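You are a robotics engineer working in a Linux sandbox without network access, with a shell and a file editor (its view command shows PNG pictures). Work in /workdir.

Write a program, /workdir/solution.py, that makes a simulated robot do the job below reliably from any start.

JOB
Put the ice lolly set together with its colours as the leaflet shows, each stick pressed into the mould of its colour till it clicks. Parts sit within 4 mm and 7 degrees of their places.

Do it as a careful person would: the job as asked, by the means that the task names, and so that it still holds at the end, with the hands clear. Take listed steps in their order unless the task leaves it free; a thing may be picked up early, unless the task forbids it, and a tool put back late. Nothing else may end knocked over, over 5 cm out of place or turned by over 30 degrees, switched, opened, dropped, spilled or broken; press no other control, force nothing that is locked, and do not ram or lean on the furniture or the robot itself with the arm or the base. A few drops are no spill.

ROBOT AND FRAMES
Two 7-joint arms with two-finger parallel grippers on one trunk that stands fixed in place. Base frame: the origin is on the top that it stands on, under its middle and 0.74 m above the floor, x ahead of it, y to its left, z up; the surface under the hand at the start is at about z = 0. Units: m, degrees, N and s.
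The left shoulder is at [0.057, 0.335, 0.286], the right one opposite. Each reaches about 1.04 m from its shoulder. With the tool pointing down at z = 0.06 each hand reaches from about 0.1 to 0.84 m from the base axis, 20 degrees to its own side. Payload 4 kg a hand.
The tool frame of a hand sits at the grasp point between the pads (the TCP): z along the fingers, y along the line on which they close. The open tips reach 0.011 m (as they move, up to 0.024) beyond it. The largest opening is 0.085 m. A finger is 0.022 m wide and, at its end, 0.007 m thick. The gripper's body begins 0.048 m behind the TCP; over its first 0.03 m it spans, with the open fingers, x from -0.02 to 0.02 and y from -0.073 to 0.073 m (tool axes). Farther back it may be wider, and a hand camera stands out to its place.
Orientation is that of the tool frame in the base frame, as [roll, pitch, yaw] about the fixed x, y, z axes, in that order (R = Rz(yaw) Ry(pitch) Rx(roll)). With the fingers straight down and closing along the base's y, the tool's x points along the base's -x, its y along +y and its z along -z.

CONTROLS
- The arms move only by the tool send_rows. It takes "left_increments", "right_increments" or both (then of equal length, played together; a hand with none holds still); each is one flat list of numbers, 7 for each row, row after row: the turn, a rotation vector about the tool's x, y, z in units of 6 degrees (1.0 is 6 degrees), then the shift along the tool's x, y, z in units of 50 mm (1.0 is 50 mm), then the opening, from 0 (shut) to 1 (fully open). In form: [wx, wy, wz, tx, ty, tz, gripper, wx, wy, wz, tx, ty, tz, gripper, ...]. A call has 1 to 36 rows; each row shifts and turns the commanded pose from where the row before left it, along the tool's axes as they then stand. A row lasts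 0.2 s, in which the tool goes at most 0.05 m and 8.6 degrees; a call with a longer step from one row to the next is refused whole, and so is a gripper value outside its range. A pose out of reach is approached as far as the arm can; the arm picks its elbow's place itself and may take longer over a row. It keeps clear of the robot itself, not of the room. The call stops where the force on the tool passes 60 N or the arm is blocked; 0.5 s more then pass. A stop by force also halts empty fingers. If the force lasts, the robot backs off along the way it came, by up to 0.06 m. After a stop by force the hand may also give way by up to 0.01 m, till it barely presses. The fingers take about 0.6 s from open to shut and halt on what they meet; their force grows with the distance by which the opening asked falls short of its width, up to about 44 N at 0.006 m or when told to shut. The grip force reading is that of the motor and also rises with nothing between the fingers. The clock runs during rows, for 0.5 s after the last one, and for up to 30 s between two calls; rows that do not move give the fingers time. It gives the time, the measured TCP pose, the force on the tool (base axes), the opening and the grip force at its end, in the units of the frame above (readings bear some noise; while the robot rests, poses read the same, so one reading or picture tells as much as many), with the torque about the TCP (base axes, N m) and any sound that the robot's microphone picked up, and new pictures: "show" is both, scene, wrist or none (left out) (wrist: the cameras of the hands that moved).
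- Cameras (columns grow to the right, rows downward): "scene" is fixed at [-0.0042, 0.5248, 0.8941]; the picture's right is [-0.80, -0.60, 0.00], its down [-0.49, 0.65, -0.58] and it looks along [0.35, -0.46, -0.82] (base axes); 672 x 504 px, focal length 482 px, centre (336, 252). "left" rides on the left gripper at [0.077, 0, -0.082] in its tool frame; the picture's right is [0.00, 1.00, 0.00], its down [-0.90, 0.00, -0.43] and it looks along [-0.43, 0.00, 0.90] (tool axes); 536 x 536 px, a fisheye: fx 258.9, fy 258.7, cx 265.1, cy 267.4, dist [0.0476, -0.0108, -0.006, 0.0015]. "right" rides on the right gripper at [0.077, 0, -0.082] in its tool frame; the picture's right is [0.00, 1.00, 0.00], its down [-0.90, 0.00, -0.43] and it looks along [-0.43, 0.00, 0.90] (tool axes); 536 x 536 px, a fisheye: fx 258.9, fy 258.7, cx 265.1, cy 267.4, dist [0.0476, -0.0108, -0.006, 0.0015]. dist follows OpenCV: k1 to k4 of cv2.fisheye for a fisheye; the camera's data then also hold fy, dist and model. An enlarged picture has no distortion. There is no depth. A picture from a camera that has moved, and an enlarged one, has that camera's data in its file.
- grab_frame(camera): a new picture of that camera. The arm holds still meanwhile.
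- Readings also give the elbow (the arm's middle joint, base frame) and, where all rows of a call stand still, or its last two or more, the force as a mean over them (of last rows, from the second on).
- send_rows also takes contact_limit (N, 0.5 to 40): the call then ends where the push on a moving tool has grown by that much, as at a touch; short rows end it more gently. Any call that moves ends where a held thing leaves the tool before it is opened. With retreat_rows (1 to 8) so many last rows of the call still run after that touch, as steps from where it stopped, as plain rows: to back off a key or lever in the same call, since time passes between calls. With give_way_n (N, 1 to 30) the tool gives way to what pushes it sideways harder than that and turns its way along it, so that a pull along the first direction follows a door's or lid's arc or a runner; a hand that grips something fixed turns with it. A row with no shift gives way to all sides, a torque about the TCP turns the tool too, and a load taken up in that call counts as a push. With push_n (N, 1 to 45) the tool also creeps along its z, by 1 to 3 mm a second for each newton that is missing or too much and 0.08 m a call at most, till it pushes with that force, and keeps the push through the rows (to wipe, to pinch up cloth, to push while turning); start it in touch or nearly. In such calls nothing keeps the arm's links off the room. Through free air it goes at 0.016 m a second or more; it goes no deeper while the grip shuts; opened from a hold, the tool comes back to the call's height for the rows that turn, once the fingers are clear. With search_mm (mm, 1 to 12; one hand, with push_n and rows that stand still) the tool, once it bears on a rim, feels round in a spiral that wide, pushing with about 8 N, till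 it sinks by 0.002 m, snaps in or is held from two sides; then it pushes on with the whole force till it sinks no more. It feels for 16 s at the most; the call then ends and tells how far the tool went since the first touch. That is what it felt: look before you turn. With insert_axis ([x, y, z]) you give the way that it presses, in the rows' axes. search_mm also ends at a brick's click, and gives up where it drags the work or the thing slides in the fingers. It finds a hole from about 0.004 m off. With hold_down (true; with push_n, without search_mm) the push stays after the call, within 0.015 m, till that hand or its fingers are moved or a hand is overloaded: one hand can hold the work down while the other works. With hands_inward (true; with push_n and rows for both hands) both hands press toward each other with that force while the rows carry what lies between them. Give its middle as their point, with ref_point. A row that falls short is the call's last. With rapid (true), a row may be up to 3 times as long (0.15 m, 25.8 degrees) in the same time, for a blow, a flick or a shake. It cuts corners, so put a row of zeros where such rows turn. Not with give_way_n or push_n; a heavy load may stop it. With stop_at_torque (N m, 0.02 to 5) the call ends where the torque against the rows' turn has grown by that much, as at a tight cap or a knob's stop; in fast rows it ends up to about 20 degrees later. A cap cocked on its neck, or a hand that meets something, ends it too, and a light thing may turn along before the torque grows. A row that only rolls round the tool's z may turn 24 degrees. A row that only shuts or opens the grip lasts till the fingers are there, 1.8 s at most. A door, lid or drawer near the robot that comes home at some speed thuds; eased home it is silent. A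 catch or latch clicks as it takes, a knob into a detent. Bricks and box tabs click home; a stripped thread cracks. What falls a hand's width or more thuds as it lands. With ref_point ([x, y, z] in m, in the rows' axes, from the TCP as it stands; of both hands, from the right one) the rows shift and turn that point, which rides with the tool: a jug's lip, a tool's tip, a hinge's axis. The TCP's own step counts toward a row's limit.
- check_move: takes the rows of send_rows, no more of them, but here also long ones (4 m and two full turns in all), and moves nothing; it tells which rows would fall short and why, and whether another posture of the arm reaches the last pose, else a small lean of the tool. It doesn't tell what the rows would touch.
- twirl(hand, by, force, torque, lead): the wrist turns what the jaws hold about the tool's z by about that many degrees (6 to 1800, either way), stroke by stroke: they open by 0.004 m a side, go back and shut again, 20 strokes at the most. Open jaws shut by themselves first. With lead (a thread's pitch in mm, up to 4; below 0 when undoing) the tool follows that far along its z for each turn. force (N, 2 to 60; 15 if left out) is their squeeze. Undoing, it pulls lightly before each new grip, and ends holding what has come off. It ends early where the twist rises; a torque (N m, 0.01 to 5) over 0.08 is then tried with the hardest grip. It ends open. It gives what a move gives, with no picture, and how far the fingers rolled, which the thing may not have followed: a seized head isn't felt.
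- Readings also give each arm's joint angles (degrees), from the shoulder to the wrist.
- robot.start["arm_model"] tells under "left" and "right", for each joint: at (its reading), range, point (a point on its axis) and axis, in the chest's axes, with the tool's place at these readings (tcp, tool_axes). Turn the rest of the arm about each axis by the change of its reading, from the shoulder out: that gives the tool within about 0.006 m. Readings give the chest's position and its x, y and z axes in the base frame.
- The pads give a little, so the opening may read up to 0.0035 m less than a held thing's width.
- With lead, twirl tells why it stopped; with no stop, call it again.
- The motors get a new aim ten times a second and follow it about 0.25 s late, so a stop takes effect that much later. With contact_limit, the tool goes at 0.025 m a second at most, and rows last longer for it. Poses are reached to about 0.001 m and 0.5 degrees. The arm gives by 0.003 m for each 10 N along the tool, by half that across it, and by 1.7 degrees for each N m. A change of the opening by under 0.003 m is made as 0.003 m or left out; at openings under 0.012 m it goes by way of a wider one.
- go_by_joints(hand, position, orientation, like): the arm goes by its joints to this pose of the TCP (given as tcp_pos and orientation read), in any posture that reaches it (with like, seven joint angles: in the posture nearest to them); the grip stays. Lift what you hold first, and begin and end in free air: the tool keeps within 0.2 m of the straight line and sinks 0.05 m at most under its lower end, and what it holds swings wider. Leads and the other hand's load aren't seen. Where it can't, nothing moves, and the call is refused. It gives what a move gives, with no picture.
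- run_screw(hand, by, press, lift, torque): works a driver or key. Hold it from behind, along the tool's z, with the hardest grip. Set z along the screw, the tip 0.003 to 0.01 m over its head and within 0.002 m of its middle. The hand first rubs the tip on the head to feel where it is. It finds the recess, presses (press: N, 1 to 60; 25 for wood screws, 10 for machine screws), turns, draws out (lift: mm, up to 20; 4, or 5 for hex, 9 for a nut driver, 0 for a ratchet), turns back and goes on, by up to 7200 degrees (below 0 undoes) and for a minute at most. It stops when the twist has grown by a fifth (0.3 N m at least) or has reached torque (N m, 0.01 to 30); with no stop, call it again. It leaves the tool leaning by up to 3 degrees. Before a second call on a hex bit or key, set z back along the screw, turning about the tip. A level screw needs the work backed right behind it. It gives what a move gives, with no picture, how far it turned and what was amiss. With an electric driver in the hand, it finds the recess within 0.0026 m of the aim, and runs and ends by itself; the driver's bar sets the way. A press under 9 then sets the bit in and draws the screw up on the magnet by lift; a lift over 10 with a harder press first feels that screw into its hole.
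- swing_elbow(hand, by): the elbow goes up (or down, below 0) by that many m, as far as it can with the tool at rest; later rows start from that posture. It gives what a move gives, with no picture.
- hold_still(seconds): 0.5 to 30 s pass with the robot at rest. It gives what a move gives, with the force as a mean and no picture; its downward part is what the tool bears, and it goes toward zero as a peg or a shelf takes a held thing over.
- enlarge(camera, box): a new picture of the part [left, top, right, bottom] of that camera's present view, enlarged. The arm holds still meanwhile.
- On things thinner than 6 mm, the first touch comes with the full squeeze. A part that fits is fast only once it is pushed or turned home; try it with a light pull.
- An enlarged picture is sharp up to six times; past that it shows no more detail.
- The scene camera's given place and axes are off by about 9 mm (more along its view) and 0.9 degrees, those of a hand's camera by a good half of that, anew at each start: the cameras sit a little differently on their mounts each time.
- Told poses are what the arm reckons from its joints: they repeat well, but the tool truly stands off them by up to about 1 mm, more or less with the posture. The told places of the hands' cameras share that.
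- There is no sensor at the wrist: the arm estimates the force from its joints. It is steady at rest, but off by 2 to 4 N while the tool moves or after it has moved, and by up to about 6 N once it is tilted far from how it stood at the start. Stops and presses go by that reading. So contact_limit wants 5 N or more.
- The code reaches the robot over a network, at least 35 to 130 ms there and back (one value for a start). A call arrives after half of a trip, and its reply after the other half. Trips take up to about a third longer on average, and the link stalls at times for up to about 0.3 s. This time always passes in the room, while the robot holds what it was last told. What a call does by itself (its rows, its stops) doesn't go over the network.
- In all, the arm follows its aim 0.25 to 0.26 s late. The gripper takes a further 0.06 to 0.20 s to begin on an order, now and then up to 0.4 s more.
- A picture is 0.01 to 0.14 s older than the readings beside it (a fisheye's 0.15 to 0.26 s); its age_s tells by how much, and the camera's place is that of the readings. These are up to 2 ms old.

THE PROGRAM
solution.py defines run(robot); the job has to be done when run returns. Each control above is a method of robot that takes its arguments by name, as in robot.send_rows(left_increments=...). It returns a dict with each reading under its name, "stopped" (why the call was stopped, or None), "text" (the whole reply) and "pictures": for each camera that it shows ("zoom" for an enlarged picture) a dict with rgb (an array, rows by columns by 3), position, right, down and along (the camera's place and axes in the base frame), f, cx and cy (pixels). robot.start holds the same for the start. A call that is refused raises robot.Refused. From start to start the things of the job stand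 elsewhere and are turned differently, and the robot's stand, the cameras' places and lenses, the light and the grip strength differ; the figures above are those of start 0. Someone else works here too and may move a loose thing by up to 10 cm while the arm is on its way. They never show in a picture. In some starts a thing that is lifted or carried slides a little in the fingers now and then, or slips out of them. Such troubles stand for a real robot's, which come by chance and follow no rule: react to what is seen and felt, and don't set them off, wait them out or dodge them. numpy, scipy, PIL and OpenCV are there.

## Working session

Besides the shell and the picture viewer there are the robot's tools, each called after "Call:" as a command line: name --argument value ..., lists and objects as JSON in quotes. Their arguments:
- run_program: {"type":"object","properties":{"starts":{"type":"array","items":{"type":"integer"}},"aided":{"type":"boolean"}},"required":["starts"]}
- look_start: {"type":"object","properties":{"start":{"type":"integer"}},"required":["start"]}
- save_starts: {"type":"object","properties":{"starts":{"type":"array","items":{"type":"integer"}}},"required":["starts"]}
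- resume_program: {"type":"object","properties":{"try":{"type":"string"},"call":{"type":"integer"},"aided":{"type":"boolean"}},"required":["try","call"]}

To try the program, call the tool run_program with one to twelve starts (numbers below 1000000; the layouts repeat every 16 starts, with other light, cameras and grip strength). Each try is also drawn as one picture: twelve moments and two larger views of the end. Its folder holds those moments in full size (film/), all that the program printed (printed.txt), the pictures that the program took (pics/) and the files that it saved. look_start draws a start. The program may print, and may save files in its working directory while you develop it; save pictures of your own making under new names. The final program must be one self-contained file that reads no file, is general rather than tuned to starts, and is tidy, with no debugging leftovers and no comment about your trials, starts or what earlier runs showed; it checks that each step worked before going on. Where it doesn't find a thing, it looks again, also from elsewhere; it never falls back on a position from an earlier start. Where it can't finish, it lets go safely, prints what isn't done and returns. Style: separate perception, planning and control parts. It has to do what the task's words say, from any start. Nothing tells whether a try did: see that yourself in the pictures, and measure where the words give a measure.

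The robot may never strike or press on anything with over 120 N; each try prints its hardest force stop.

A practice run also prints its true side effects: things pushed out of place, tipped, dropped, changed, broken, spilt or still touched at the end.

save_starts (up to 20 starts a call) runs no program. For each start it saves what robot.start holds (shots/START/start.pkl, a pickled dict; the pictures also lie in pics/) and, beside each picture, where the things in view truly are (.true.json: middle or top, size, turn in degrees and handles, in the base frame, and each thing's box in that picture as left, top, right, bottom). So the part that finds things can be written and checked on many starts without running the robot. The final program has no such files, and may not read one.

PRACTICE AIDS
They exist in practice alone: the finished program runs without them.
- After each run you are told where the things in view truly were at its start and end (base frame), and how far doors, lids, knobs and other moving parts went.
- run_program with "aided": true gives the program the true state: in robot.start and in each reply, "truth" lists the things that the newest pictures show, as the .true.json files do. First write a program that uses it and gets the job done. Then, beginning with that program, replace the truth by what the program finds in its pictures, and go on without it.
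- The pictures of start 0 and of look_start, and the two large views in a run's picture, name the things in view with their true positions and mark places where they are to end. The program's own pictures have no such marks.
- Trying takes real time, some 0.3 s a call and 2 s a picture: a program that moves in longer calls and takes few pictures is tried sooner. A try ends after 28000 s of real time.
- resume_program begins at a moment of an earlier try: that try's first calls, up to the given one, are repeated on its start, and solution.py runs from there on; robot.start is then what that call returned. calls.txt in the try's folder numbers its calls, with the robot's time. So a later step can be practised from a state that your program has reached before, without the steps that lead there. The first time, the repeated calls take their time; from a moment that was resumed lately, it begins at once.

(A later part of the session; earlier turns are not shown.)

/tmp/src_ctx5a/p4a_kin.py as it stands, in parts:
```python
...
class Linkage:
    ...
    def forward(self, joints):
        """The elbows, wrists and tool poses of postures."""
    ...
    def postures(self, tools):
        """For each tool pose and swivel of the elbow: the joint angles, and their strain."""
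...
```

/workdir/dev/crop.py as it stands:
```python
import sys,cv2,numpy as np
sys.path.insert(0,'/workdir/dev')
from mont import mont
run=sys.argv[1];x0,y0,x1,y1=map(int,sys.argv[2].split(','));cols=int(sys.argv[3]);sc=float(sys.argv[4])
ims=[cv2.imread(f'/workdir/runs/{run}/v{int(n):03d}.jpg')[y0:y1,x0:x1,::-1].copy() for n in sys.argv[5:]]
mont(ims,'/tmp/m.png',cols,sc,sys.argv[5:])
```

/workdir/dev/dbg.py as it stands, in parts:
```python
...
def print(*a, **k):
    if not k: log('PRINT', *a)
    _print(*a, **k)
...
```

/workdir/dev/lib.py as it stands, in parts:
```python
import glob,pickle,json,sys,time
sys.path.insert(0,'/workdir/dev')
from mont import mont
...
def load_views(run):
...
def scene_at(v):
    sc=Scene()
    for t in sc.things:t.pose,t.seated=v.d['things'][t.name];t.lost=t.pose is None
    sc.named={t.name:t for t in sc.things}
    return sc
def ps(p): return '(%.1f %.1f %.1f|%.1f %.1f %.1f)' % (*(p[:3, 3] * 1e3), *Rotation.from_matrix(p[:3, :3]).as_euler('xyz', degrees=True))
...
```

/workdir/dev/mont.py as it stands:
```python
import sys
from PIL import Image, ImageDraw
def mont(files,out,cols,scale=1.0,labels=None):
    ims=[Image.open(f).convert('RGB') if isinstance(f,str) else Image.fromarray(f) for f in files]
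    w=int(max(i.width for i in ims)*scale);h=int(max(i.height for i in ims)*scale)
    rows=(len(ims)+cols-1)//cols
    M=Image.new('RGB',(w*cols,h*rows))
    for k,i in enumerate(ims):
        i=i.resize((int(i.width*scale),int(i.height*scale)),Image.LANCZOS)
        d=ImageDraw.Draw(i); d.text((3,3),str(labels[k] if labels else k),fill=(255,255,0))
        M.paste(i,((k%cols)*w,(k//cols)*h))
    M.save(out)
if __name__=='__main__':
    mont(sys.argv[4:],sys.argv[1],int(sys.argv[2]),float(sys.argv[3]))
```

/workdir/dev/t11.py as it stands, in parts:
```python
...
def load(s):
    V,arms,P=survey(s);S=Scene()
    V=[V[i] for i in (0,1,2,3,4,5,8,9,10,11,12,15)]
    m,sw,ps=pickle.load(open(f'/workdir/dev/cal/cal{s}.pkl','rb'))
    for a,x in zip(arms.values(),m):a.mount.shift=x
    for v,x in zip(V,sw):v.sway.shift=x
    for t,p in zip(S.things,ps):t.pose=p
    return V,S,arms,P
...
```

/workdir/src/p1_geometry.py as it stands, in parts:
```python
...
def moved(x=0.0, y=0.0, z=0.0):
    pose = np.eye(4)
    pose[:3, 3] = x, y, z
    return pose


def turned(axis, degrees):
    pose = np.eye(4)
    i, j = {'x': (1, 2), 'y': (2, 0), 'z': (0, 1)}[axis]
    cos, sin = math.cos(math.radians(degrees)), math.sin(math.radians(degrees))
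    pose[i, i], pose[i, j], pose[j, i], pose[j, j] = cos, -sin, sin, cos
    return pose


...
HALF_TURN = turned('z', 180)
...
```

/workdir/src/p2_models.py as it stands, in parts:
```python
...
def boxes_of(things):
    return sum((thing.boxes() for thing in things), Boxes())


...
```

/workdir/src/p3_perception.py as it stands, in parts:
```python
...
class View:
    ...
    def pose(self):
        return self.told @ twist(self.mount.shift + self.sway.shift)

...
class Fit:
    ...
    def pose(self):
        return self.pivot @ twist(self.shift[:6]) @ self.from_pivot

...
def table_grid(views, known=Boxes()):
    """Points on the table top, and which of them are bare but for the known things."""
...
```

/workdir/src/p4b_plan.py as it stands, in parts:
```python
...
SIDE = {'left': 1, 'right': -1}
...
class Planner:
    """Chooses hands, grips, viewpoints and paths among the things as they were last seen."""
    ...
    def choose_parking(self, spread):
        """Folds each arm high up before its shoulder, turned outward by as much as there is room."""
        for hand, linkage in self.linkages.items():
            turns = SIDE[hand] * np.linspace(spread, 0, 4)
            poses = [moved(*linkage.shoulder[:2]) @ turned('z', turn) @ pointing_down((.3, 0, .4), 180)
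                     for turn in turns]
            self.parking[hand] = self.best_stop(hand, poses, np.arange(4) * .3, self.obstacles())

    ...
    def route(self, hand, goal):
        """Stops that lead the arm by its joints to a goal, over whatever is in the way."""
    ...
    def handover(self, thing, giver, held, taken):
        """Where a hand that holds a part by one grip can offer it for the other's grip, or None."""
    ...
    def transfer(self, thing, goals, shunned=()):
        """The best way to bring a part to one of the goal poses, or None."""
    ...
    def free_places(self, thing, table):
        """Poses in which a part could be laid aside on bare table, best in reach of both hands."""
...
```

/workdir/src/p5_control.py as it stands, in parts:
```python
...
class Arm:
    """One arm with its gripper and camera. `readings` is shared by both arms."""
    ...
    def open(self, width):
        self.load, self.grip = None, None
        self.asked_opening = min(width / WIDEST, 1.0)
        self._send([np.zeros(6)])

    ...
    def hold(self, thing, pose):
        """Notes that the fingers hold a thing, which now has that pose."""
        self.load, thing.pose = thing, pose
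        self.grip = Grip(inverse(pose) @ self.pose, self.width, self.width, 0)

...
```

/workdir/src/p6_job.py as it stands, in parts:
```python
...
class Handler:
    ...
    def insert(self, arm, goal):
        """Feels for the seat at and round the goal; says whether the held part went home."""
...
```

```bash
cd /workdir; for s in 0 3 8; do echo == $s; awk '/PLAN.*orange stick/{f=1} f' runs/017_start$s/log.txt | cut -c1-190 | awk '/did not go home/{print;exit} {print}' | grep -v "^ *[0-9]* *refit" | head -26; done
```

```text
== 0
  540 PLAN #375 orange stick ('4.0', 'left p2 lean1 pen0', 'right p0 lean52 pen0', 'right p0 lean0 pen0') 0.8s
  553    #388 send l {'contact_limit': 6.0} [ 224.1 -136.8   36.7] F [3.  1.  1.6] w33.9 
  557 PLAN #390 orange stick ('3.9', None, 'right p0 lean53 pen0', 'right p0 lean0 pen0') 0.2s
  571    held orange stick v105 q0.72 f1.00 n52 (500.0 235.6 127.2|53.3 0.2 -0.4) shift [ 0.8  0.9 -3.2  0.7  0.7  0.1  0.1] 0.7s
  571    held orange stick v107 q0.86 f1.00 n134 (498.3 237.2 125.2|53.3 0.6 -0.4) shift [ 2.6 -1.8 -0.   0.2 -0.  -0.3  0.1] 0.6s
  576    held orange stick v109 q0.81 f0.78 n300 (498.2 236.8 125.7|53.1 0.3 -0.9) shift [-0.6  0.2  0.2  0.2 -0.2  0.5 -0.1] 1.4s
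  582    #407 send r {'contact_limit': 6.0} [497.9 210.7 144.5] F [-0.5 -1.   2.1] w33.9 
  585    held orange stick v111 q0.83 f1.00 n98 (496.9 236.4 124.6|52.9 1.0 -0.5) shift [-0.9  1.   0.4 -0.1 -0.6  0.3 -0.1] 0.8s
  585 PLAN #412 orange stick ('0.9', None, None, 'right p0 lean1 pen0') 0.2s
  596    held orange stick v113 q0.82 f0.98 n103 (351.7 119.8 204.2|0.0 -0.4 74.8) shift [ 0.2 -0.9  0.7 -0.1  0.3 -0.2 -0.1] 0.7s
  596    seated orange mould v113 q0.77 f0.84 n130 (354.4 116.4 4.9|0.2 0.2 -104.4) shift [ 1.5 -2.8 -0.1  0.1 -0.2  0.9  0.3] 
  599    held orange stick v115 q0.83 f0.98 n101 (353.9 116.2 154.9|-0.4 0.0 74.7) shift [ 0.2 -0.5 -0.1 -0.   0.   0.   0.1] 0.8s
  599    seated orange mould v115 q0.68 f0.85 n122 (354.1 116.1 5.2|0.1 0.1 -104.7) shift [ 1.3 -3.1  0.2  0.1 -0.1  0.6  0.1] 
  603   insert (354.2 116.2 150.4|0.0 -0.4 74.7) goal (353.9 115.9 85.0|0.0 0.0 74.7)
  610    #428 send r {'contact_limit': 6.0} [355.5 116.3 117.3] F [-2.1 -0.1  1.9] w12.0 row 6 : 
  613    #429 send r {'contact_limit': 25} [355.5 117.  116.2] F [-0.6  0.7  1.1] w12.0 row 11 :  heard: snap
  616    #430 send r {'contact_limit': 38} [356.  118.4 115.4] F [-4.8 -6.3 32.7] w12.0 
  622    #436 send r {'contact_limit': 6.0} [355.3 116.8 116.1] F [-2.3 -0.2  3.6] w12.0 
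  624    #437 send r {'contact_limit': 25} [355.4 117.3 116.1] F [-0.3  0.   2.8] w12.0 row 10 : 
  627    #438 send r {'contact_limit': 38} [356.2 118.7 115.7] F [-5.  -6.  34.9] w12.0 
  632    #443 send r {'contact_limit': 6.0} [354.8 117.7 116.3] F [ 0.  -0.3  3.6] w12.0 
  635    #444 send r {'contact_limit': 25} [355.  118.  116.4] F [-0.1 -0.9  3.5] w12.0 row 10 : 
  638    #445 send r {'contact_limit': 38} [356.1 119.6 115.4] F [-3.5 -6.6 35. ] w12.0 
  644    #451 send r {'contact_limit': 6.0} [354.3 115.7 116.1] F [-0.4 -0.9  4.1] w12.0 
  646    #452 send r {'contact_limit': 25} [354.2 115.9 116.1] F [ 0.5 -0.3  2.1] w12.0 row 9 : 
  649    #453 send r {'contact_limit': 38} [355.4 117.1 115.6] F [-4.9 -5.1 32.6] w12.0 
== 3
  525 PLAN #353 orange stick ('6.1', 'right p5 lean1 pen3', 'left p0 lean68 pen0', 'left p0 lean0 pen0') 0.7s
  548    #369 send r {'contact_limit': 6.0} [570.3 -79.6  27.6] F [ 0.7 -0.9  0.3] w72.0 
  552 PLAN #371 orange stick ('3.8', None, 'left p0 lean67 pen0', 'left p0 lean0 pen0') 0.3s
  564    held orange stick v109 q0.80 f0.67 n216 (499.5 -9.6 109.6|66.2 -0.6 -179.6) shift [-6.2 -0.8 12.5  0.8  1.1  0.1 -0.3] 0.7s
  564    held orange stick v111 q0.72 f0.78 n106 (500.3 -8.3 118.9|66.8 -0.3 -177.8) shift [ 6.9  1.  -1.5  0.9 -0.6 -1.6  0.1] 
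  567    held orange stick v113 q0.76 f0.76 n240 (501.0 -7.1 119.5|66.9 -0.1 -177.9) shift [ 1.3  0.6  0.3 -0.3 -0.1 -0.1 -0.1] 1.0s
  572    #384 send l {'contact_limit': 6.0} [499.9  23.1 131.5] F [-1.4  0.2 -0.2] w34.0 
  575    held orange stick v115 q0.81 f0.97 n93 (498.1 -7.3 118.4|66.8 -0.7 -179.8) shift [-1.8 -0.9  0.5  0.1 -2.   0.2 -0. ] 
  575 PLAN #389 orange stick ('0.9', None, None, 'left p0 lean2 pen0') 0.2s
  589    held orange stick v117 q0.77 f0.95 n92 (349.9 101.1 203.3|0.1 -0.1 95.4) shift [-2.8 -0.3  1.6 -3.  -0.1 -0.  -0.1] 
  589    seated orange mould v117 q0.83 f0.95 n137 (349.4 97.1 4.8|-0.1 -0.0 -84.3) shift [-0.2 -1.3 -0.2 -0.   0.1  0.5  0.3] 
  592    held orange stick v119 q0.77 f0.91 n92 (349.8 97.3 155.5|0.3 0.0 95.3) shift [-0.1 -0.2 -0.6 -0.1  0.2  0.   0.1] 0.6s
  592    seated orange mould v119 q0.77 f0.92 n104 (349.6 97.2 5.2|-0.1 0.2 -84.8) shift [-0.1 -1.5  0.2  0.2  0.1 -0.1  0.1] 
  594   insert (350.2 96.5 150.4|-0.3 0.4 95.2) goal (349.8 97.0 85.0|0.0 0.0 95.3)
  601    #403 send l {'contact_limit': 6.0} [350.   92.4 117.9] F [-0.8  0.1 -1.8] w12.0 row 5 :  heard: snap
  603    #404 send l {'contact_limit': 25} [350.2  92.1 117.8] F [ 0.9 -0.5  1.8] w12.0 row 8 : 
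  606    #405 send l {'contact_limit': 38} [351.1  90.6 113.1] F [-4.3  2.7 34.9] w12.0 
  612    #411 send l {'contact_limit': 6.0} [349.4  92.9 114.9] F [-0.1 -2.6 -0.3] w12.0 
  614    #412 send l {'contact_limit': 25} [349.6  92.9 113.9] F [ 0.9 -1.   1.2] w12.0 row 9 : 
  617    #413 send l {'contact_limit': 38} [350.3  92.6 113.7] F [-0.3 -0.6  1.6] w12.0 row 10 : 
  623    #419 send l {'contact_limit': 6.0} [349.7  94.1 114.9] F [-0.4  0.6  1. ] w12.0 
  625    #420 send l {'contact_limit': 25} [350.6  93.8 114. ] F [ 0.  -0.9  0.7] w12.0 row 9 : 
  628    #421 send l {'contact_limit': 38} [350.9  93.7 113.9] F [ 0.6 -0.5  0.8] w12.0 row 11 : 
  633    #427 send l {'contact_limit': 6.0} [349.6  91.4 116.1] F [ 0.2 -0.5  2.8] w12.0 
  636    #428 send l {'contact_limit': 25} [350.1  91.6 113.6] F [-0.8 -0.8  1.4] w12.0 row 10 : 
  639    #429 send l {'contact_limit': 38} [350.5  91.  113.6] F [-0.1 -0.4  1.1] w12.0 row 11 : 
== 8
  533 PLAN #342 orange stick ('4.3', 'right p2 lean1 pen0', 'left p0 lean38 pen0', 'left p0 lean0 pen0') 0.5s
  553    #355 send r {'contact_limit': 6.0} [ 656.  -601.3   40.6] F [ 0.3 -0.5  0.4] w34.4 
  557 PLAN #357 orange stick ('4.0', None, 'left p0 lean67 pen0', 'left p0 lean0 pen0') 0.3s
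  567    held orange stick v107 q0.69 f0.94 n48 (499.7 130.0 116.5|75.5 0.0 179.9) shift [-2.4  0.3 -0.5  0.2  1.2  0.1  0. ] 0.6s
  567    held orange stick v109 q0.85 f0.97 n129 (501.1 122.0 122.5|66.9 -0.0 -179.3) shift [ 6.6 -1.9  0.7 -0.4 -1.7 -0.6  0.1] 0.6s
  571    held orange stick v111 q0.93 f1.00 n287 (501.3 122.1 122.5|66.6 0.1 -179.2) shift [ 0.  -0.3  0.2 -0.  -0.2 -0.2  0.2] 1.1s
  576    #371 send l {'contact_limit': 6.0} [501.1 151.2 134.7] F [ 2.  -0.8 -0.3] w33.2 
  580    held orange stick v113 q0.82 f0.98 n94 (501.2 122.2 121.9|66.7 -0.2 180.0) shift [ 0.4 -0.6  0.1 -0.1 -0.9  0.1  0.1] 0.7s
  580 PLAN #376 orange stick ('1.2', None, None, 'left p0 lean1 pen0') 0.2s
  593    held orange stick v115 q0.82 f0.96 n101 (284.6 -261.8 206.1|0.3 -0.2 3.2) shift [-2.3 -1.3 -1.4 -0.3 -0.2  0.3  0. ] 0.8s
  593    seated orange mould v115 q0.76 f0.89 n138 (281.1 -262.3 4.8|0.0 0.1 -176.6) shift [-0.8 -1.5 -0.2 -0.  -0.1 -0.   0.1] 
  597    held orange stick v117 q0.78 f0.90 n100 (281.1 -262.0 155.5|0.2 0.3 2.6) shift [-0.4 -0.  -0.8 -0.2  0.1  0.6  0.1] 0.8s
  597    seated orange mould v117 q0.77 f0.93 n100 (281.2 -262.0 5.5|-0.2 0.2 -176.3) shift [-0.9 -1.4  0.5  0.2 -0.2  0.2 -0.1] 
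  601   insert (280.8 -262.7 150.1|-0.2 -0.0 3.4) goal (281.0 -262.2 85.0|0.0 0.0 3.5)
  608    #394 send l {'contact_limit': 6.0} [ 278.7 -261.7  114.7] F [ 0.9 -1.9  5.2] w12.0 
  611    #395 send l {'contact_limit': 25} [ 279.2 -264.2  113.4] F [-0.9  3.1 28.8] w12.0  heard: snap
  614    #396 send l {'contact_limit': 38} [ 280.2 -266.7  112.6] F [-2.9  8.6 54.5] w12.4 
  620    #402 send l {'contact_limit': 6.0} [ 279.2 -260.4  113.4] F [ 1.  -1.3  4.5] w12.0 
  623    #403 send l {'contact_limit': 25} [ 279.1 -261.4  113.5] F [ 1.1 -1.   3.4] w12.0 row 11 : 
  626    #404 send l {'contact_limit': 38} [ 279.5 -262.7  112.8] F [-0.7  3.9 29.6] w12.0 
  632    #410 send l {'contact_limit': 6.0} [ 279.3 -260.7  113.4] F [ 1.7 -1.8  3.9] w12.0 
  635    #411 send l {'contact_limit': 25} [ 279.6 -262.5  113.5] F [1.4 0.1 3.1] w12.0 row 11 : 
  638    #412 send l {'contact_limit': 38} [ 279.7 -264.8  112.7] F [-1.6  5.6 29.4] w12.0 
  644    #418 send l {'contact_limit': 6.0} [ 277.4 -261.5  113.6] F [0.9 0.3 3.9] w12.0 
  647    #419 send l {'contact_limit': 25} [ 277.4 -261.6  113.7] F [1.4 0.4 3.5] w12.0 row 10 : 
  650    #420 send l {'contact_limit': 38} [ 277.5 -263.8  112.8] F [-0.4  5.3 29.4] w12.0 
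```

```bash
cd /workdir; grep -h -o "heard: .*" runs/017_*/log.txt | sort | uniq -c; echo; awk '/PLAN.*second end/{f=1} f' runs/017_start14/log.txt | cut -c1-180 | awk '/no clear way/{print;exit} {print}' ; echo;  awk '/PLAN.*orange stick/{f=1} f' runs/017_start11/log.txt | cut -c1-180 | awk '/no clear way/{print;exit} {print}' | tail -16
```

```text
      4 heard: snap

  134 PLAN #54 second end ('3.8', 'right p1 lean0 pen2', None, 'right p1 lean0 pen2') 0.1s
  151    refit second end v24 q0.82 f0.61 n194 (283.8 307.5 -0.2|-0.1 0.0 80.7) shift [ 1.8 -0.7 -0.2 -0.  -0.1 -0.5 -0.1] 
  155    refit second end v26 q0.89 f0.70 n396 (283.9 307.5 -0.4|-0.1 0.0 80.6) shift [ 0.1  0.1 -0.4 -0.1 -0.1 -0.  -0.1] 
  161    #72 send r {'contact_limit': 6.0} [312.9 302.5  45.8] F [-0.5  0.5  1.2] w38.4 
  164 PLAN #74 second end ('0.5', None, None, 'right p1 lean0 pen0') 0.1s
  172    held second end v28 q0.35 f0.26 n96 (142.5 175.5 110.0|-46.7 -0.2 172.3) shift [-5.6  0.5  3.2  0.   1.8 -0.2 -0.1] 1.5s
  172    refit base v28 q0.91 f1.00 n210 (249.7 120.9 -0.3|-0.0 -0.0 172.2) shift [ 1.8  0.6 -0.3  0.   0.  -0.4 -0.3] 
  172 PRINT Trying again: the second end cannot go in as it is held.
  172 PLAN #79 second end ('5.3', None, 'left p2 lean31 pen2', 'left p2 lean15 pen2') 0.2s
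  178    #80 go_b r {} [305.9 109.  175. ] F [ 3.6 -2.6  1.8] w0.0 stopped : the held thing left the tool
  178 PRINT Trying again: the second end slipped out of the right hand.
  178 LOCATE second end
  178  look_at [280.  40.   0.]
  183    best second end v30 q0.11 f0.09 n109 (52.4 42.5 45.0|90.0 -0.0 83.0) shift [18.1 -1.1 -0.   0.  -0.  -8.2  0.1] 1.7s
  183  look_at [360. 300.   0.]
  191    best second end v32 q0.33 f0.38 n70 (91.3 -291.6 38.0|92.4 90.0 156.9) shift [  4.2 -12.5  -0.    0.    0.  -11.5  -0. ] 6.6s
  191  look_at [ 104.2 -264.5   38. ]
  204    best second end v34 q0.58 f0.64 n32 (-304.5 -303.9 30.0|0.0 -0.0 103.1) shift [ 3.5  0.1 -0.   0.   0.  -3.4 -0.2] 10.0s
  204  look_at [-304.5 -303.9   60. ]
  234    best second end v36 q0.48 f0.46 n461 (314.1 128.3 16.8|-76.4 82.6 42.1) shift [ 1.5 -3.3 -6.4  4.6 -5.9  8.6 -0.2] 11.2s
  234  look_at [299.7 154.6  17.7]
  234 PRINT Trying again: there is no clear way for the right arm.

  589 PLAN #384 orange stick ('4.3', 'right p2 lean1 pen0', 'left p0 lean68 pen0', 'left p0 lean0 pen0') 0.7s
  606    refit orange stick v113 q0.84 f0.79 n227 (571.7 -298.5 15.2|106.0 -0.0 -42.7) shift [ 0.3  1.5 -0.3  0.  -0.  -0.2 -0.1] 
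  610    refit orange stick v115 q0.88 f0.80 n481 (571.7 -298.3 14.7|106.0 0.0 -42.6) shift [-0.   0.2 -0.9 -0.   0.   0.  -0.2] 
  614    #397 send r {'contact_limit': 6.0} [ 594.3 -272.8   39.7] F [ 0.6 -0.1  0.2] w34.0 
  617 PLAN #399 orange stick ('3.9', None, 'left p0 lean37 pen0', 'left p0 lean0 pen0') 0.3s
  617 PRINT Trying again: there is no clear way for the right arm.
```

```bash
cd /workdir; for s in 2 3 8; do grep -B3 -m1 "REFUSED" runs/017_start$s/log.txt | cut -c1-200; done; grep -n -i -m3 "refus" runs/017_start8/calls.txt | cut -c1-400; sed -n '470,476p' runs/017_start8/calls.txt | cut -c1-300
```

```text
  848    held orange stick v125 q0.33 f0.20 n193 (503.8 128.1 121.6|64.4 -2.0 178.3) shift [ 3.8 -2.9  0.8 -5.7  1.2 -1.5 -0.1] 1.7s
  848 PRINT Trying again: it is unclear how the orange stick sits in the left hand.
  848 PLAN #541 orange stick ('3.2', None, 'right p2 lean35 pen0', 'right p2 lean1 pen0') 9.8s
  886   REFUSED go_by_joints it found no way there; nothing moved
  701 PRINT Trying again: the orange stick cannot go in as it is held.
  701 PLAN #479 orange stick None 0.2s
  701 PLAN #479 orange stick ('3.3', None, 'right p2 lean37 pen0', 'right p2 lean1 pen0') 8.3s
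  731   REFUSED go_by_joints it found no way there; nothing moved
  701 PRINT Trying again: the orange stick cannot go in as it is held.
  701 PLAN #457 orange stick None 0.1s
  701 PLAN #457 orange stick ('3.3', None, 'right p2 lean38 pen0', 'right p2 lean1 pen0') 7.8s
  730   REFUSED go_by_joints it found no way there; nothing moved
```

```bash
cd /workdir; tail -n 4 runs/017_start8/calls.txt | cut -c1-400; tail -n 3 runs/017_start2/calls.txt | cut -c1-400; grep -A4 "PLAN #457" runs/017_start8/log.txt | cut -c1-150 | head; ls runs/017_start8 | grep -v "^v[0-9]"; python dev/crop.py 017_start14 0,0,1072,1072 2 .55 27 28
```

```text
457 701.1 s enlarge
458 729.7 s go_by_joints
459 1120.1 s go_by_joints
460 1123.7 s go_by_joints
551 926.3 s enlarge
552 959.8 s go_by_joints
553 963.3 s go_by_joints
  701 PLAN #457 orange stick None 0.1s
  701 PLAN #457 orange stick ('3.3', None, 'right p2 lean38 pen0', 'right p2 lean1 pen0') 7.8s
  730   REFUSED go_by_joints it found no way there; nothing moved
  730 PRINT Trying again: the left arm refuses a way: it found no way there; nothing moved.
  730 PLAN #458 orange stick ('3.3', None, 'right p2 lean38 pen0', 'right p2 lean1 pen0') 9.4s
  730   REFUSED go_by_joints it found no way there; nothing moved
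calls.txt
film
film.png
log.txt
pics
printed.txt
solution.py
views.pkl
```

View /tmp/m.png

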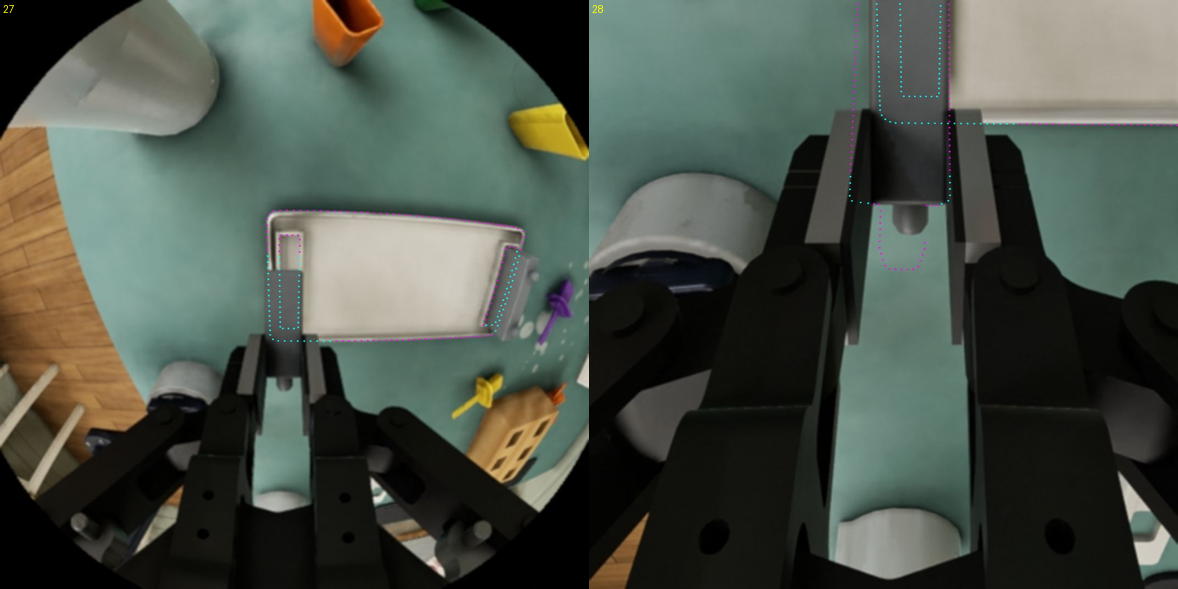

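```bash
cd /workdir; cat >> dev/lib.py <<'E'
def planner_at(v,lay):
    start=pickle.load(open(f'/workdir/shots/{lay%16}/start.pkl','rb'));S=scene_at(v);R=dict(start);arms={h:Arm(None,h,R) for h in SIDE};P=Planner(start,arms,S.things)
    def put(h,pose,j): R[h+'_tcp_pos']=pose[:3,3];R[h+'_orientation']=Rotation.from_matrix(pose[:3,:3]).as_euler('xyz',degrees=True);R[h+'_joint angles']=j
    ld=v.d['load'] and S.named[v.d['load']]
    if ld: keep,ld.pose=ld.pose,None
    P.choose_parking(60);P.put=put
    for h,j in v.d['joints'].items(): put(h,v.tool if h==v.hand else P.linkages[h].forward(j[None])[2][0],j)
    R[v.hand+'_gripper_width']=v.d['width']
    if ld: arms[v.hand].hold(ld,keep)
    return S,P
E
cat > /tmp/t31.py <<'E'
import sys;sys.path.insert(0,'/workdir/dev')
from lib import *
np.set_printoptions(precision=0,suppress=True)
V=load_views('017_start11');v=V[115];S,P=planner_at(v,11);st=S.named['orange stick'];seat=S.moulds['orange'].pose@moved(z=.08)
pl=P.transfer(st,[seat,seat@HALF_TURN]);g=pl.picking.grip;pose=moved(z=.08)@st.pose@g.pose
J,s=P.linkages['right'].postures(pose[None]);j=J[0,np.abs(J[0]-v.d['joints']['right']).max(1).argmin()];P.put('right',pose,j);P.arms['right'].readings['right_gripper_width']=.011;P.arms['right'].hold(st,moved(z=.08)@st.pose)
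pl=P.transfer(st,[seat,seat@HALF_TURN]);h=pl.handover.stop;print(ps(pose),j,ps(h.pose),h.joints,P.linkages['right'].limits.T)
try: print([w.joints for w in P.route('right',h)])
except Trouble as e: print(e)
jj=np.linspace(j,h.joints,12);T=P.linkages['right'].forward(jj)[2];print((T[:,:3,3]*1e3).T)
V=load_views('017_start8');v=V[-1];S,P=planner_at(v,8);st=S.named['orange stick'];print(ps(v.tool),ps(st.pose),v.d['joints'])
print(ps(P.parking['left'].pose))
E
python /tmp/t31.py; grep -B6 -m1 "cannot go in" runs/017_start8/log.txt | cut -c1-170
```

```text
(595.0 -273.2 120.4|-180.0 1.0 -132.7) [   6.   40.    0.   84.   -1.   55. -138.] (500.0 212.2 105.8|180.0 -67.5 90.0) [ 30.  59.  -0.  93.  74. -56. -29.] [[-175. -126. -175.    2. -175. -117. -175.]
 [ 175.  126.  175.  145.  175.  117.  175.]]
there is no clear way for the right arm
[[ 595.  638.  681.  718.  747.  762.  762.  743.  706.  651.  581.  500.]
 [-273. -273. -259. -230. -187. -132.  -67.    2.   69.  130.  179.  212.]
 [ 120.  105.   97.   93.   93.   94.   96.   97.   98.   99.  101.  106.]]
(279.9 -258.8 235.3|-179.5 -1.3 -175.8) (282.2 -260.7 205.0|-0.1 0.2 3.5) {'left': array([ 68.,  48.,  -2.,  46.,   0.,  86., 106.]), 'right': array([-51.,  -2.,   9.,  92.,   0.,  90.,  -0.])}
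(209.9 589.8 400.0|180.0 0.0 60.0)
  700 PRINT Trying again: the orange stick did not go home.
  700 PLAN #454 orange stick ('1.4', None, None, 'left p0 lean1 pen0') 0.2s
  701    held orange stick v119 q0.73 f0.86 n82 (284.4 -260.5 207.7|0.2 -11.0 3.7) shift [ 3.7 -0.2 -1.6 -0.2 -4.2 -0.1  0.1] 0.6s
  701    seated orange mould v119 q0.20 f0.32 n138 (282.0 -261.3 5.2|-0.2 0.1 -175.3) shift [ 0.1 -0.7  0.2  0.2 -0.   1.2 -0.1] 
  701    refit rack v119 q0.84 f0.93 n259 (277.8 -230.1 50.9|-0.0 0.1 -176.4) shift [-2.1 -2.3  0.2  0.  -0.1  0.2  0. ] 
  701    seated orange mould v119 q0.18 f0.35 n135 (280.4 -263.0 5.1|0.1 -0.2 -178.6) shift [ 0.7  0.2  0.1 -0.1  0.2 -2.2 -0.1] 
  701 PRINT Trying again: the orange stick cannot go in as it is held.
```

```bash
cd /workdir; cat > /tmp/t32.py <<'E'
import sys;sys.path.insert(0,'/workdir/dev')
from lib import *
np.set_printoptions(precision=0,suppress=True)
for run,lay in (('017_start8',8),('017_start3',3)):
    V=load_views(run);v=V[-1];S,P=planner_at(v,lay);st=S.named['orange stick']
    if lay==8: P.arms['left'].hold(st,moved(.2844,-.2605,.2077)@turned('z',3.7)@turned('y',-11))
    tb=table_grid(V[1:13],boxes_of(S.parts))
    pl=P.transfer(st,P.free_places(st,tb));h=pl.handover.stop;print(ps(h.pose),h.joints,v.d['joints'])
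    for w in P.route('left',h): print('  ',ps(w.pose),w.joints)
E
python /tmp/t32.py; cat runs/017_start8/printed.txt | tail -3 | cut -c1-200; ls runs/017_start8/film
```

```text
(506.4 153.3 136.5|113.0 3.5 1.5) [-14.  52.   0. 104. -68.  74.  62.] {'left': array([ 68.,  48.,  -2.,  46.,   0.,  86., 106.]), 'right': array([-51.,  -2.,   9.,  92.,   0.,  90.,  -0.])}
   (506.4 153.3 196.5|113.0 3.5 1.5) [-14.  45.   0. 104. -67.  77.  55.]
   (506.4 153.3 136.5|113.0 3.5 1.5) [-14.  52.   0. 104. -68.  74.  62.]
(508.7 33.3 136.0|112.5 3.3 1.4) [  1.  52.   0. 106. -82.  69.  63.] {'left': array([ 28.,   9.,  -2., 113., -14.,  51.,  64.]), 'right': array([-49.,  -2.,  11.,  92.,   0.,  91.,   0.])}
   (508.7 33.3 196.0|112.5 3.3 1.4) [  1.  44.   0. 106. -80.  70.  55.]
   (508.7 33.3 136.0|112.5 3.3 1.4) [  1.  52.   0. 106. -82.  69.  63.]
Trying again: the left arm refuses a way: it found no way there; nothing moved.
Giving up: the orange stick keeps going wrong.
Not done: red stick, orange stick, yellow stick, green stick, blue stick, purple stick.
00_0s.png
01_46s.png
02_91s.png
03_161s.png
04_204s.png
05_258s.png
06_323s.png
07_404s.png
08_502s.png
09_693s.png
10_938s.png
11_1124s.png
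```

```bash
cd /workdir; sed -n 1,30p src/p1_geometry.py; sed -n 128,214p src/p3_perception.py
```

```text
"""Puts the ice lolly set together as its leaflet shows.

Perception fits models of the parts to the hand cameras' pictures, planning picks hands, grips
and paths that clear everything that was seen, control drives the arms, and the job ties them
together: it looks before each grip and each fitting, and checks each step before the next.
Lengths are in metres, angles in degrees, poses are 4 x 4 matrices in the base frame.
"""
import contextlib
import copy
import functools
import itertools
import math
from collections import Counter, namedtuple

import cv2
import numpy as np
from scipy.ndimage import binary_erosion, minimum_filter1d
from scipy.spatial import Delaunay
from scipy.spatial.transform import Rotation

# ======================================================================================
# Geometry
# ======================================================================================


def moved(x=0.0, y=0.0, z=0.0):
    pose = np.eye(4)
    pose[:3, 3] = x, y, z
    return pose

    votes, weights = 0.0, 1e-9
    for view in views:
        labels = view.labels_at(points)
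        weight = np.where(labels == DARK, .15, 1.0) / length(points - view.pose[:3, 3]) ** 2
        votes, weights = votes + weight * likeness(colour)[labels], weights + weight
    return votes / weights


@functools.cache
def probes(kind, rest):
    """Points in a resting part and points beside it, relative to its core."""
    pose = kind.rests[rest]
    solid, random = kind.solid.placed(pose), np.random.default_rng(0)
    faces = solid.halves.prod(1) / solid.halves.min(1)
    chosen = random.choice(len(faces), 300, p=faces / faces.sum())
    local = random.uniform(-1, 1, (300, 3)) * np.maximum(solid.halves[chosen] - .002, 0)
    inner = np.einsum('nij,nj->ni', solid.poses[chosen, :3, :3], local) + solid.poses[chosen, :3, 3]
    ways = np.column_stack([unit(random.normal(size=(3000, 2))), np.zeros(3000)])
    outer = np.tile(inner, (10, 1)) + ways * random.uniform(1, 5, (3000, 1)) * kind.cell
    plumb = outer[:, None] * [1, 1, 0] + np.linspace(0, inner[:, 2].max(), 30)[:, None] * UP
    gaps = solid.distances(plumb).min((1, 2))
    outer = outer[(gaps > kind.cell) & (gaps < 3 * kind.cell)]
    core = apply(pose, kind.core)
    return inner[:90] - core, outer[:90] - core


class Volume:
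    """Evidence for a colour on a grid of cells, worked out only where it is asked for."""

    def __init__(self, views, colour, cell, centre, radius, taken):
        self.views, self.colour, self.cell, self.taken = views, colour, cell, taken
        self.half = int(radius / cell) + 2
        self.shape = (2 * self.half + 1, 2 * self.half + 1, int(min(80 * cell, .45) / cell))
        self.strides = np.array([self.shape[1] * self.shape[2], self.shape[2], 1])
        self.corner = np.array([centre[0] - self.half * cell, centre[1] - self.half * cell, -cell])
        self.values = np.full(math.prod(self.shape), np.nan, np.float32)

    def steps(self, offsets):
        return np.rint(offsets / self.cell).astype(int) @ self.strides

    def points(self, cells):
        return self.corner + np.stack(np.unravel_index(cells, self.shape), axis=-1) * self.cell

    def __getitem__(self, cells):
        new = np.unique(cells[np.isnan(self.values[cells])])
        if len(new):
            points = self.points(new)
            values = evidence(self.views, self.colour, points)
            likely = np.flatnonzero(values > 0)
            for chunk in np.array_split(likely, len(likely) // 5000 + 1):
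                gaps = self.taken.distances(points[chunk]).min(1, initial=1.0)
                values[chunk[gaps < .8 * self.cell]] = OTHER_THING
            self.values[new] = values
        return self.values[cells]


def guesses(views, thing, centre, radius, taken, levels=(0.0,)):
    """Resting poses within a radius at which the thing's colour fills its shape, best first."""
    kind = thing.kind
    volume = Volume(views, thing.colour, kind.cell, centre, radius + kind.radius + 6 * kind.cell, taken)
    span = np.arange(-radius, radius, kind.cell)
    floor = np.stack(np.meshgrid(span + centre[0], span + centre[1], [0.0]), axis=-1).reshape(-1, 3)
    floor = floor[length(floor[:, :2] - centre[:2]) < radius]
    found = []
    for (number, rest), level in itertools.product(enumerate(kind.rests), levels):
        core = apply(rest, kind.core)
        anchors = volume.steps(floor + (core[2] + level) * UP - volume.corner)
        anchors = anchors[volume[anchors] > .15]
        beside = volume[anchors[:, None] + volume.steps(ring(1, 1, .5, 0) * 2 * kind.radius)].mean(1)
        chosen = np.argsort(beside - volume[anchors])[:1500]
        anchors, beside = anchors[chosen], beside[chosen]
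        if not len(anchors):
            continue
        period = 180 if kind is not LEAFLET and abs(rest[2, 2]) > .99 else 360
        yaws = np.arange(0, period, min(12.0, math.degrees(1.2 * kind.cell / kind.radius)))
        inside, around = (volume[anchors[:, None] + np.array(
            [volume.steps(apply(turned('z', yaw), points)) for yaw in yaws])[:, None]].mean(-1)
            for points in probes(kind, number))
        scores, places = inside - .7 * around - .5 * beside, volume.points(anchors)
        for _ in range(3):
            at_yaw, at_place = np.unravel_index(scores.argmax(), scores.shape)
            pose = moved(*places[at_place, :2], level) @ turned('z', yaws[at_yaw]) @ moved(*-core[:2]) @ rest
            found.append((scores[at_yaw, at_place] - .2 * (number > 0 and kind is not STICK), pose))
            scores[np.ix_(np.abs(wrapped((yaws - yaws[at_yaw]) * 360 / period)) < 35 * 360 / period,
                          length(places - places[at_place]) < kind.radius)] = -2
    found.sort(key=lambda guess: -guess[0])
    return [pose for score, pose in found if score > max(.45, found[0][0] - .5)]
```

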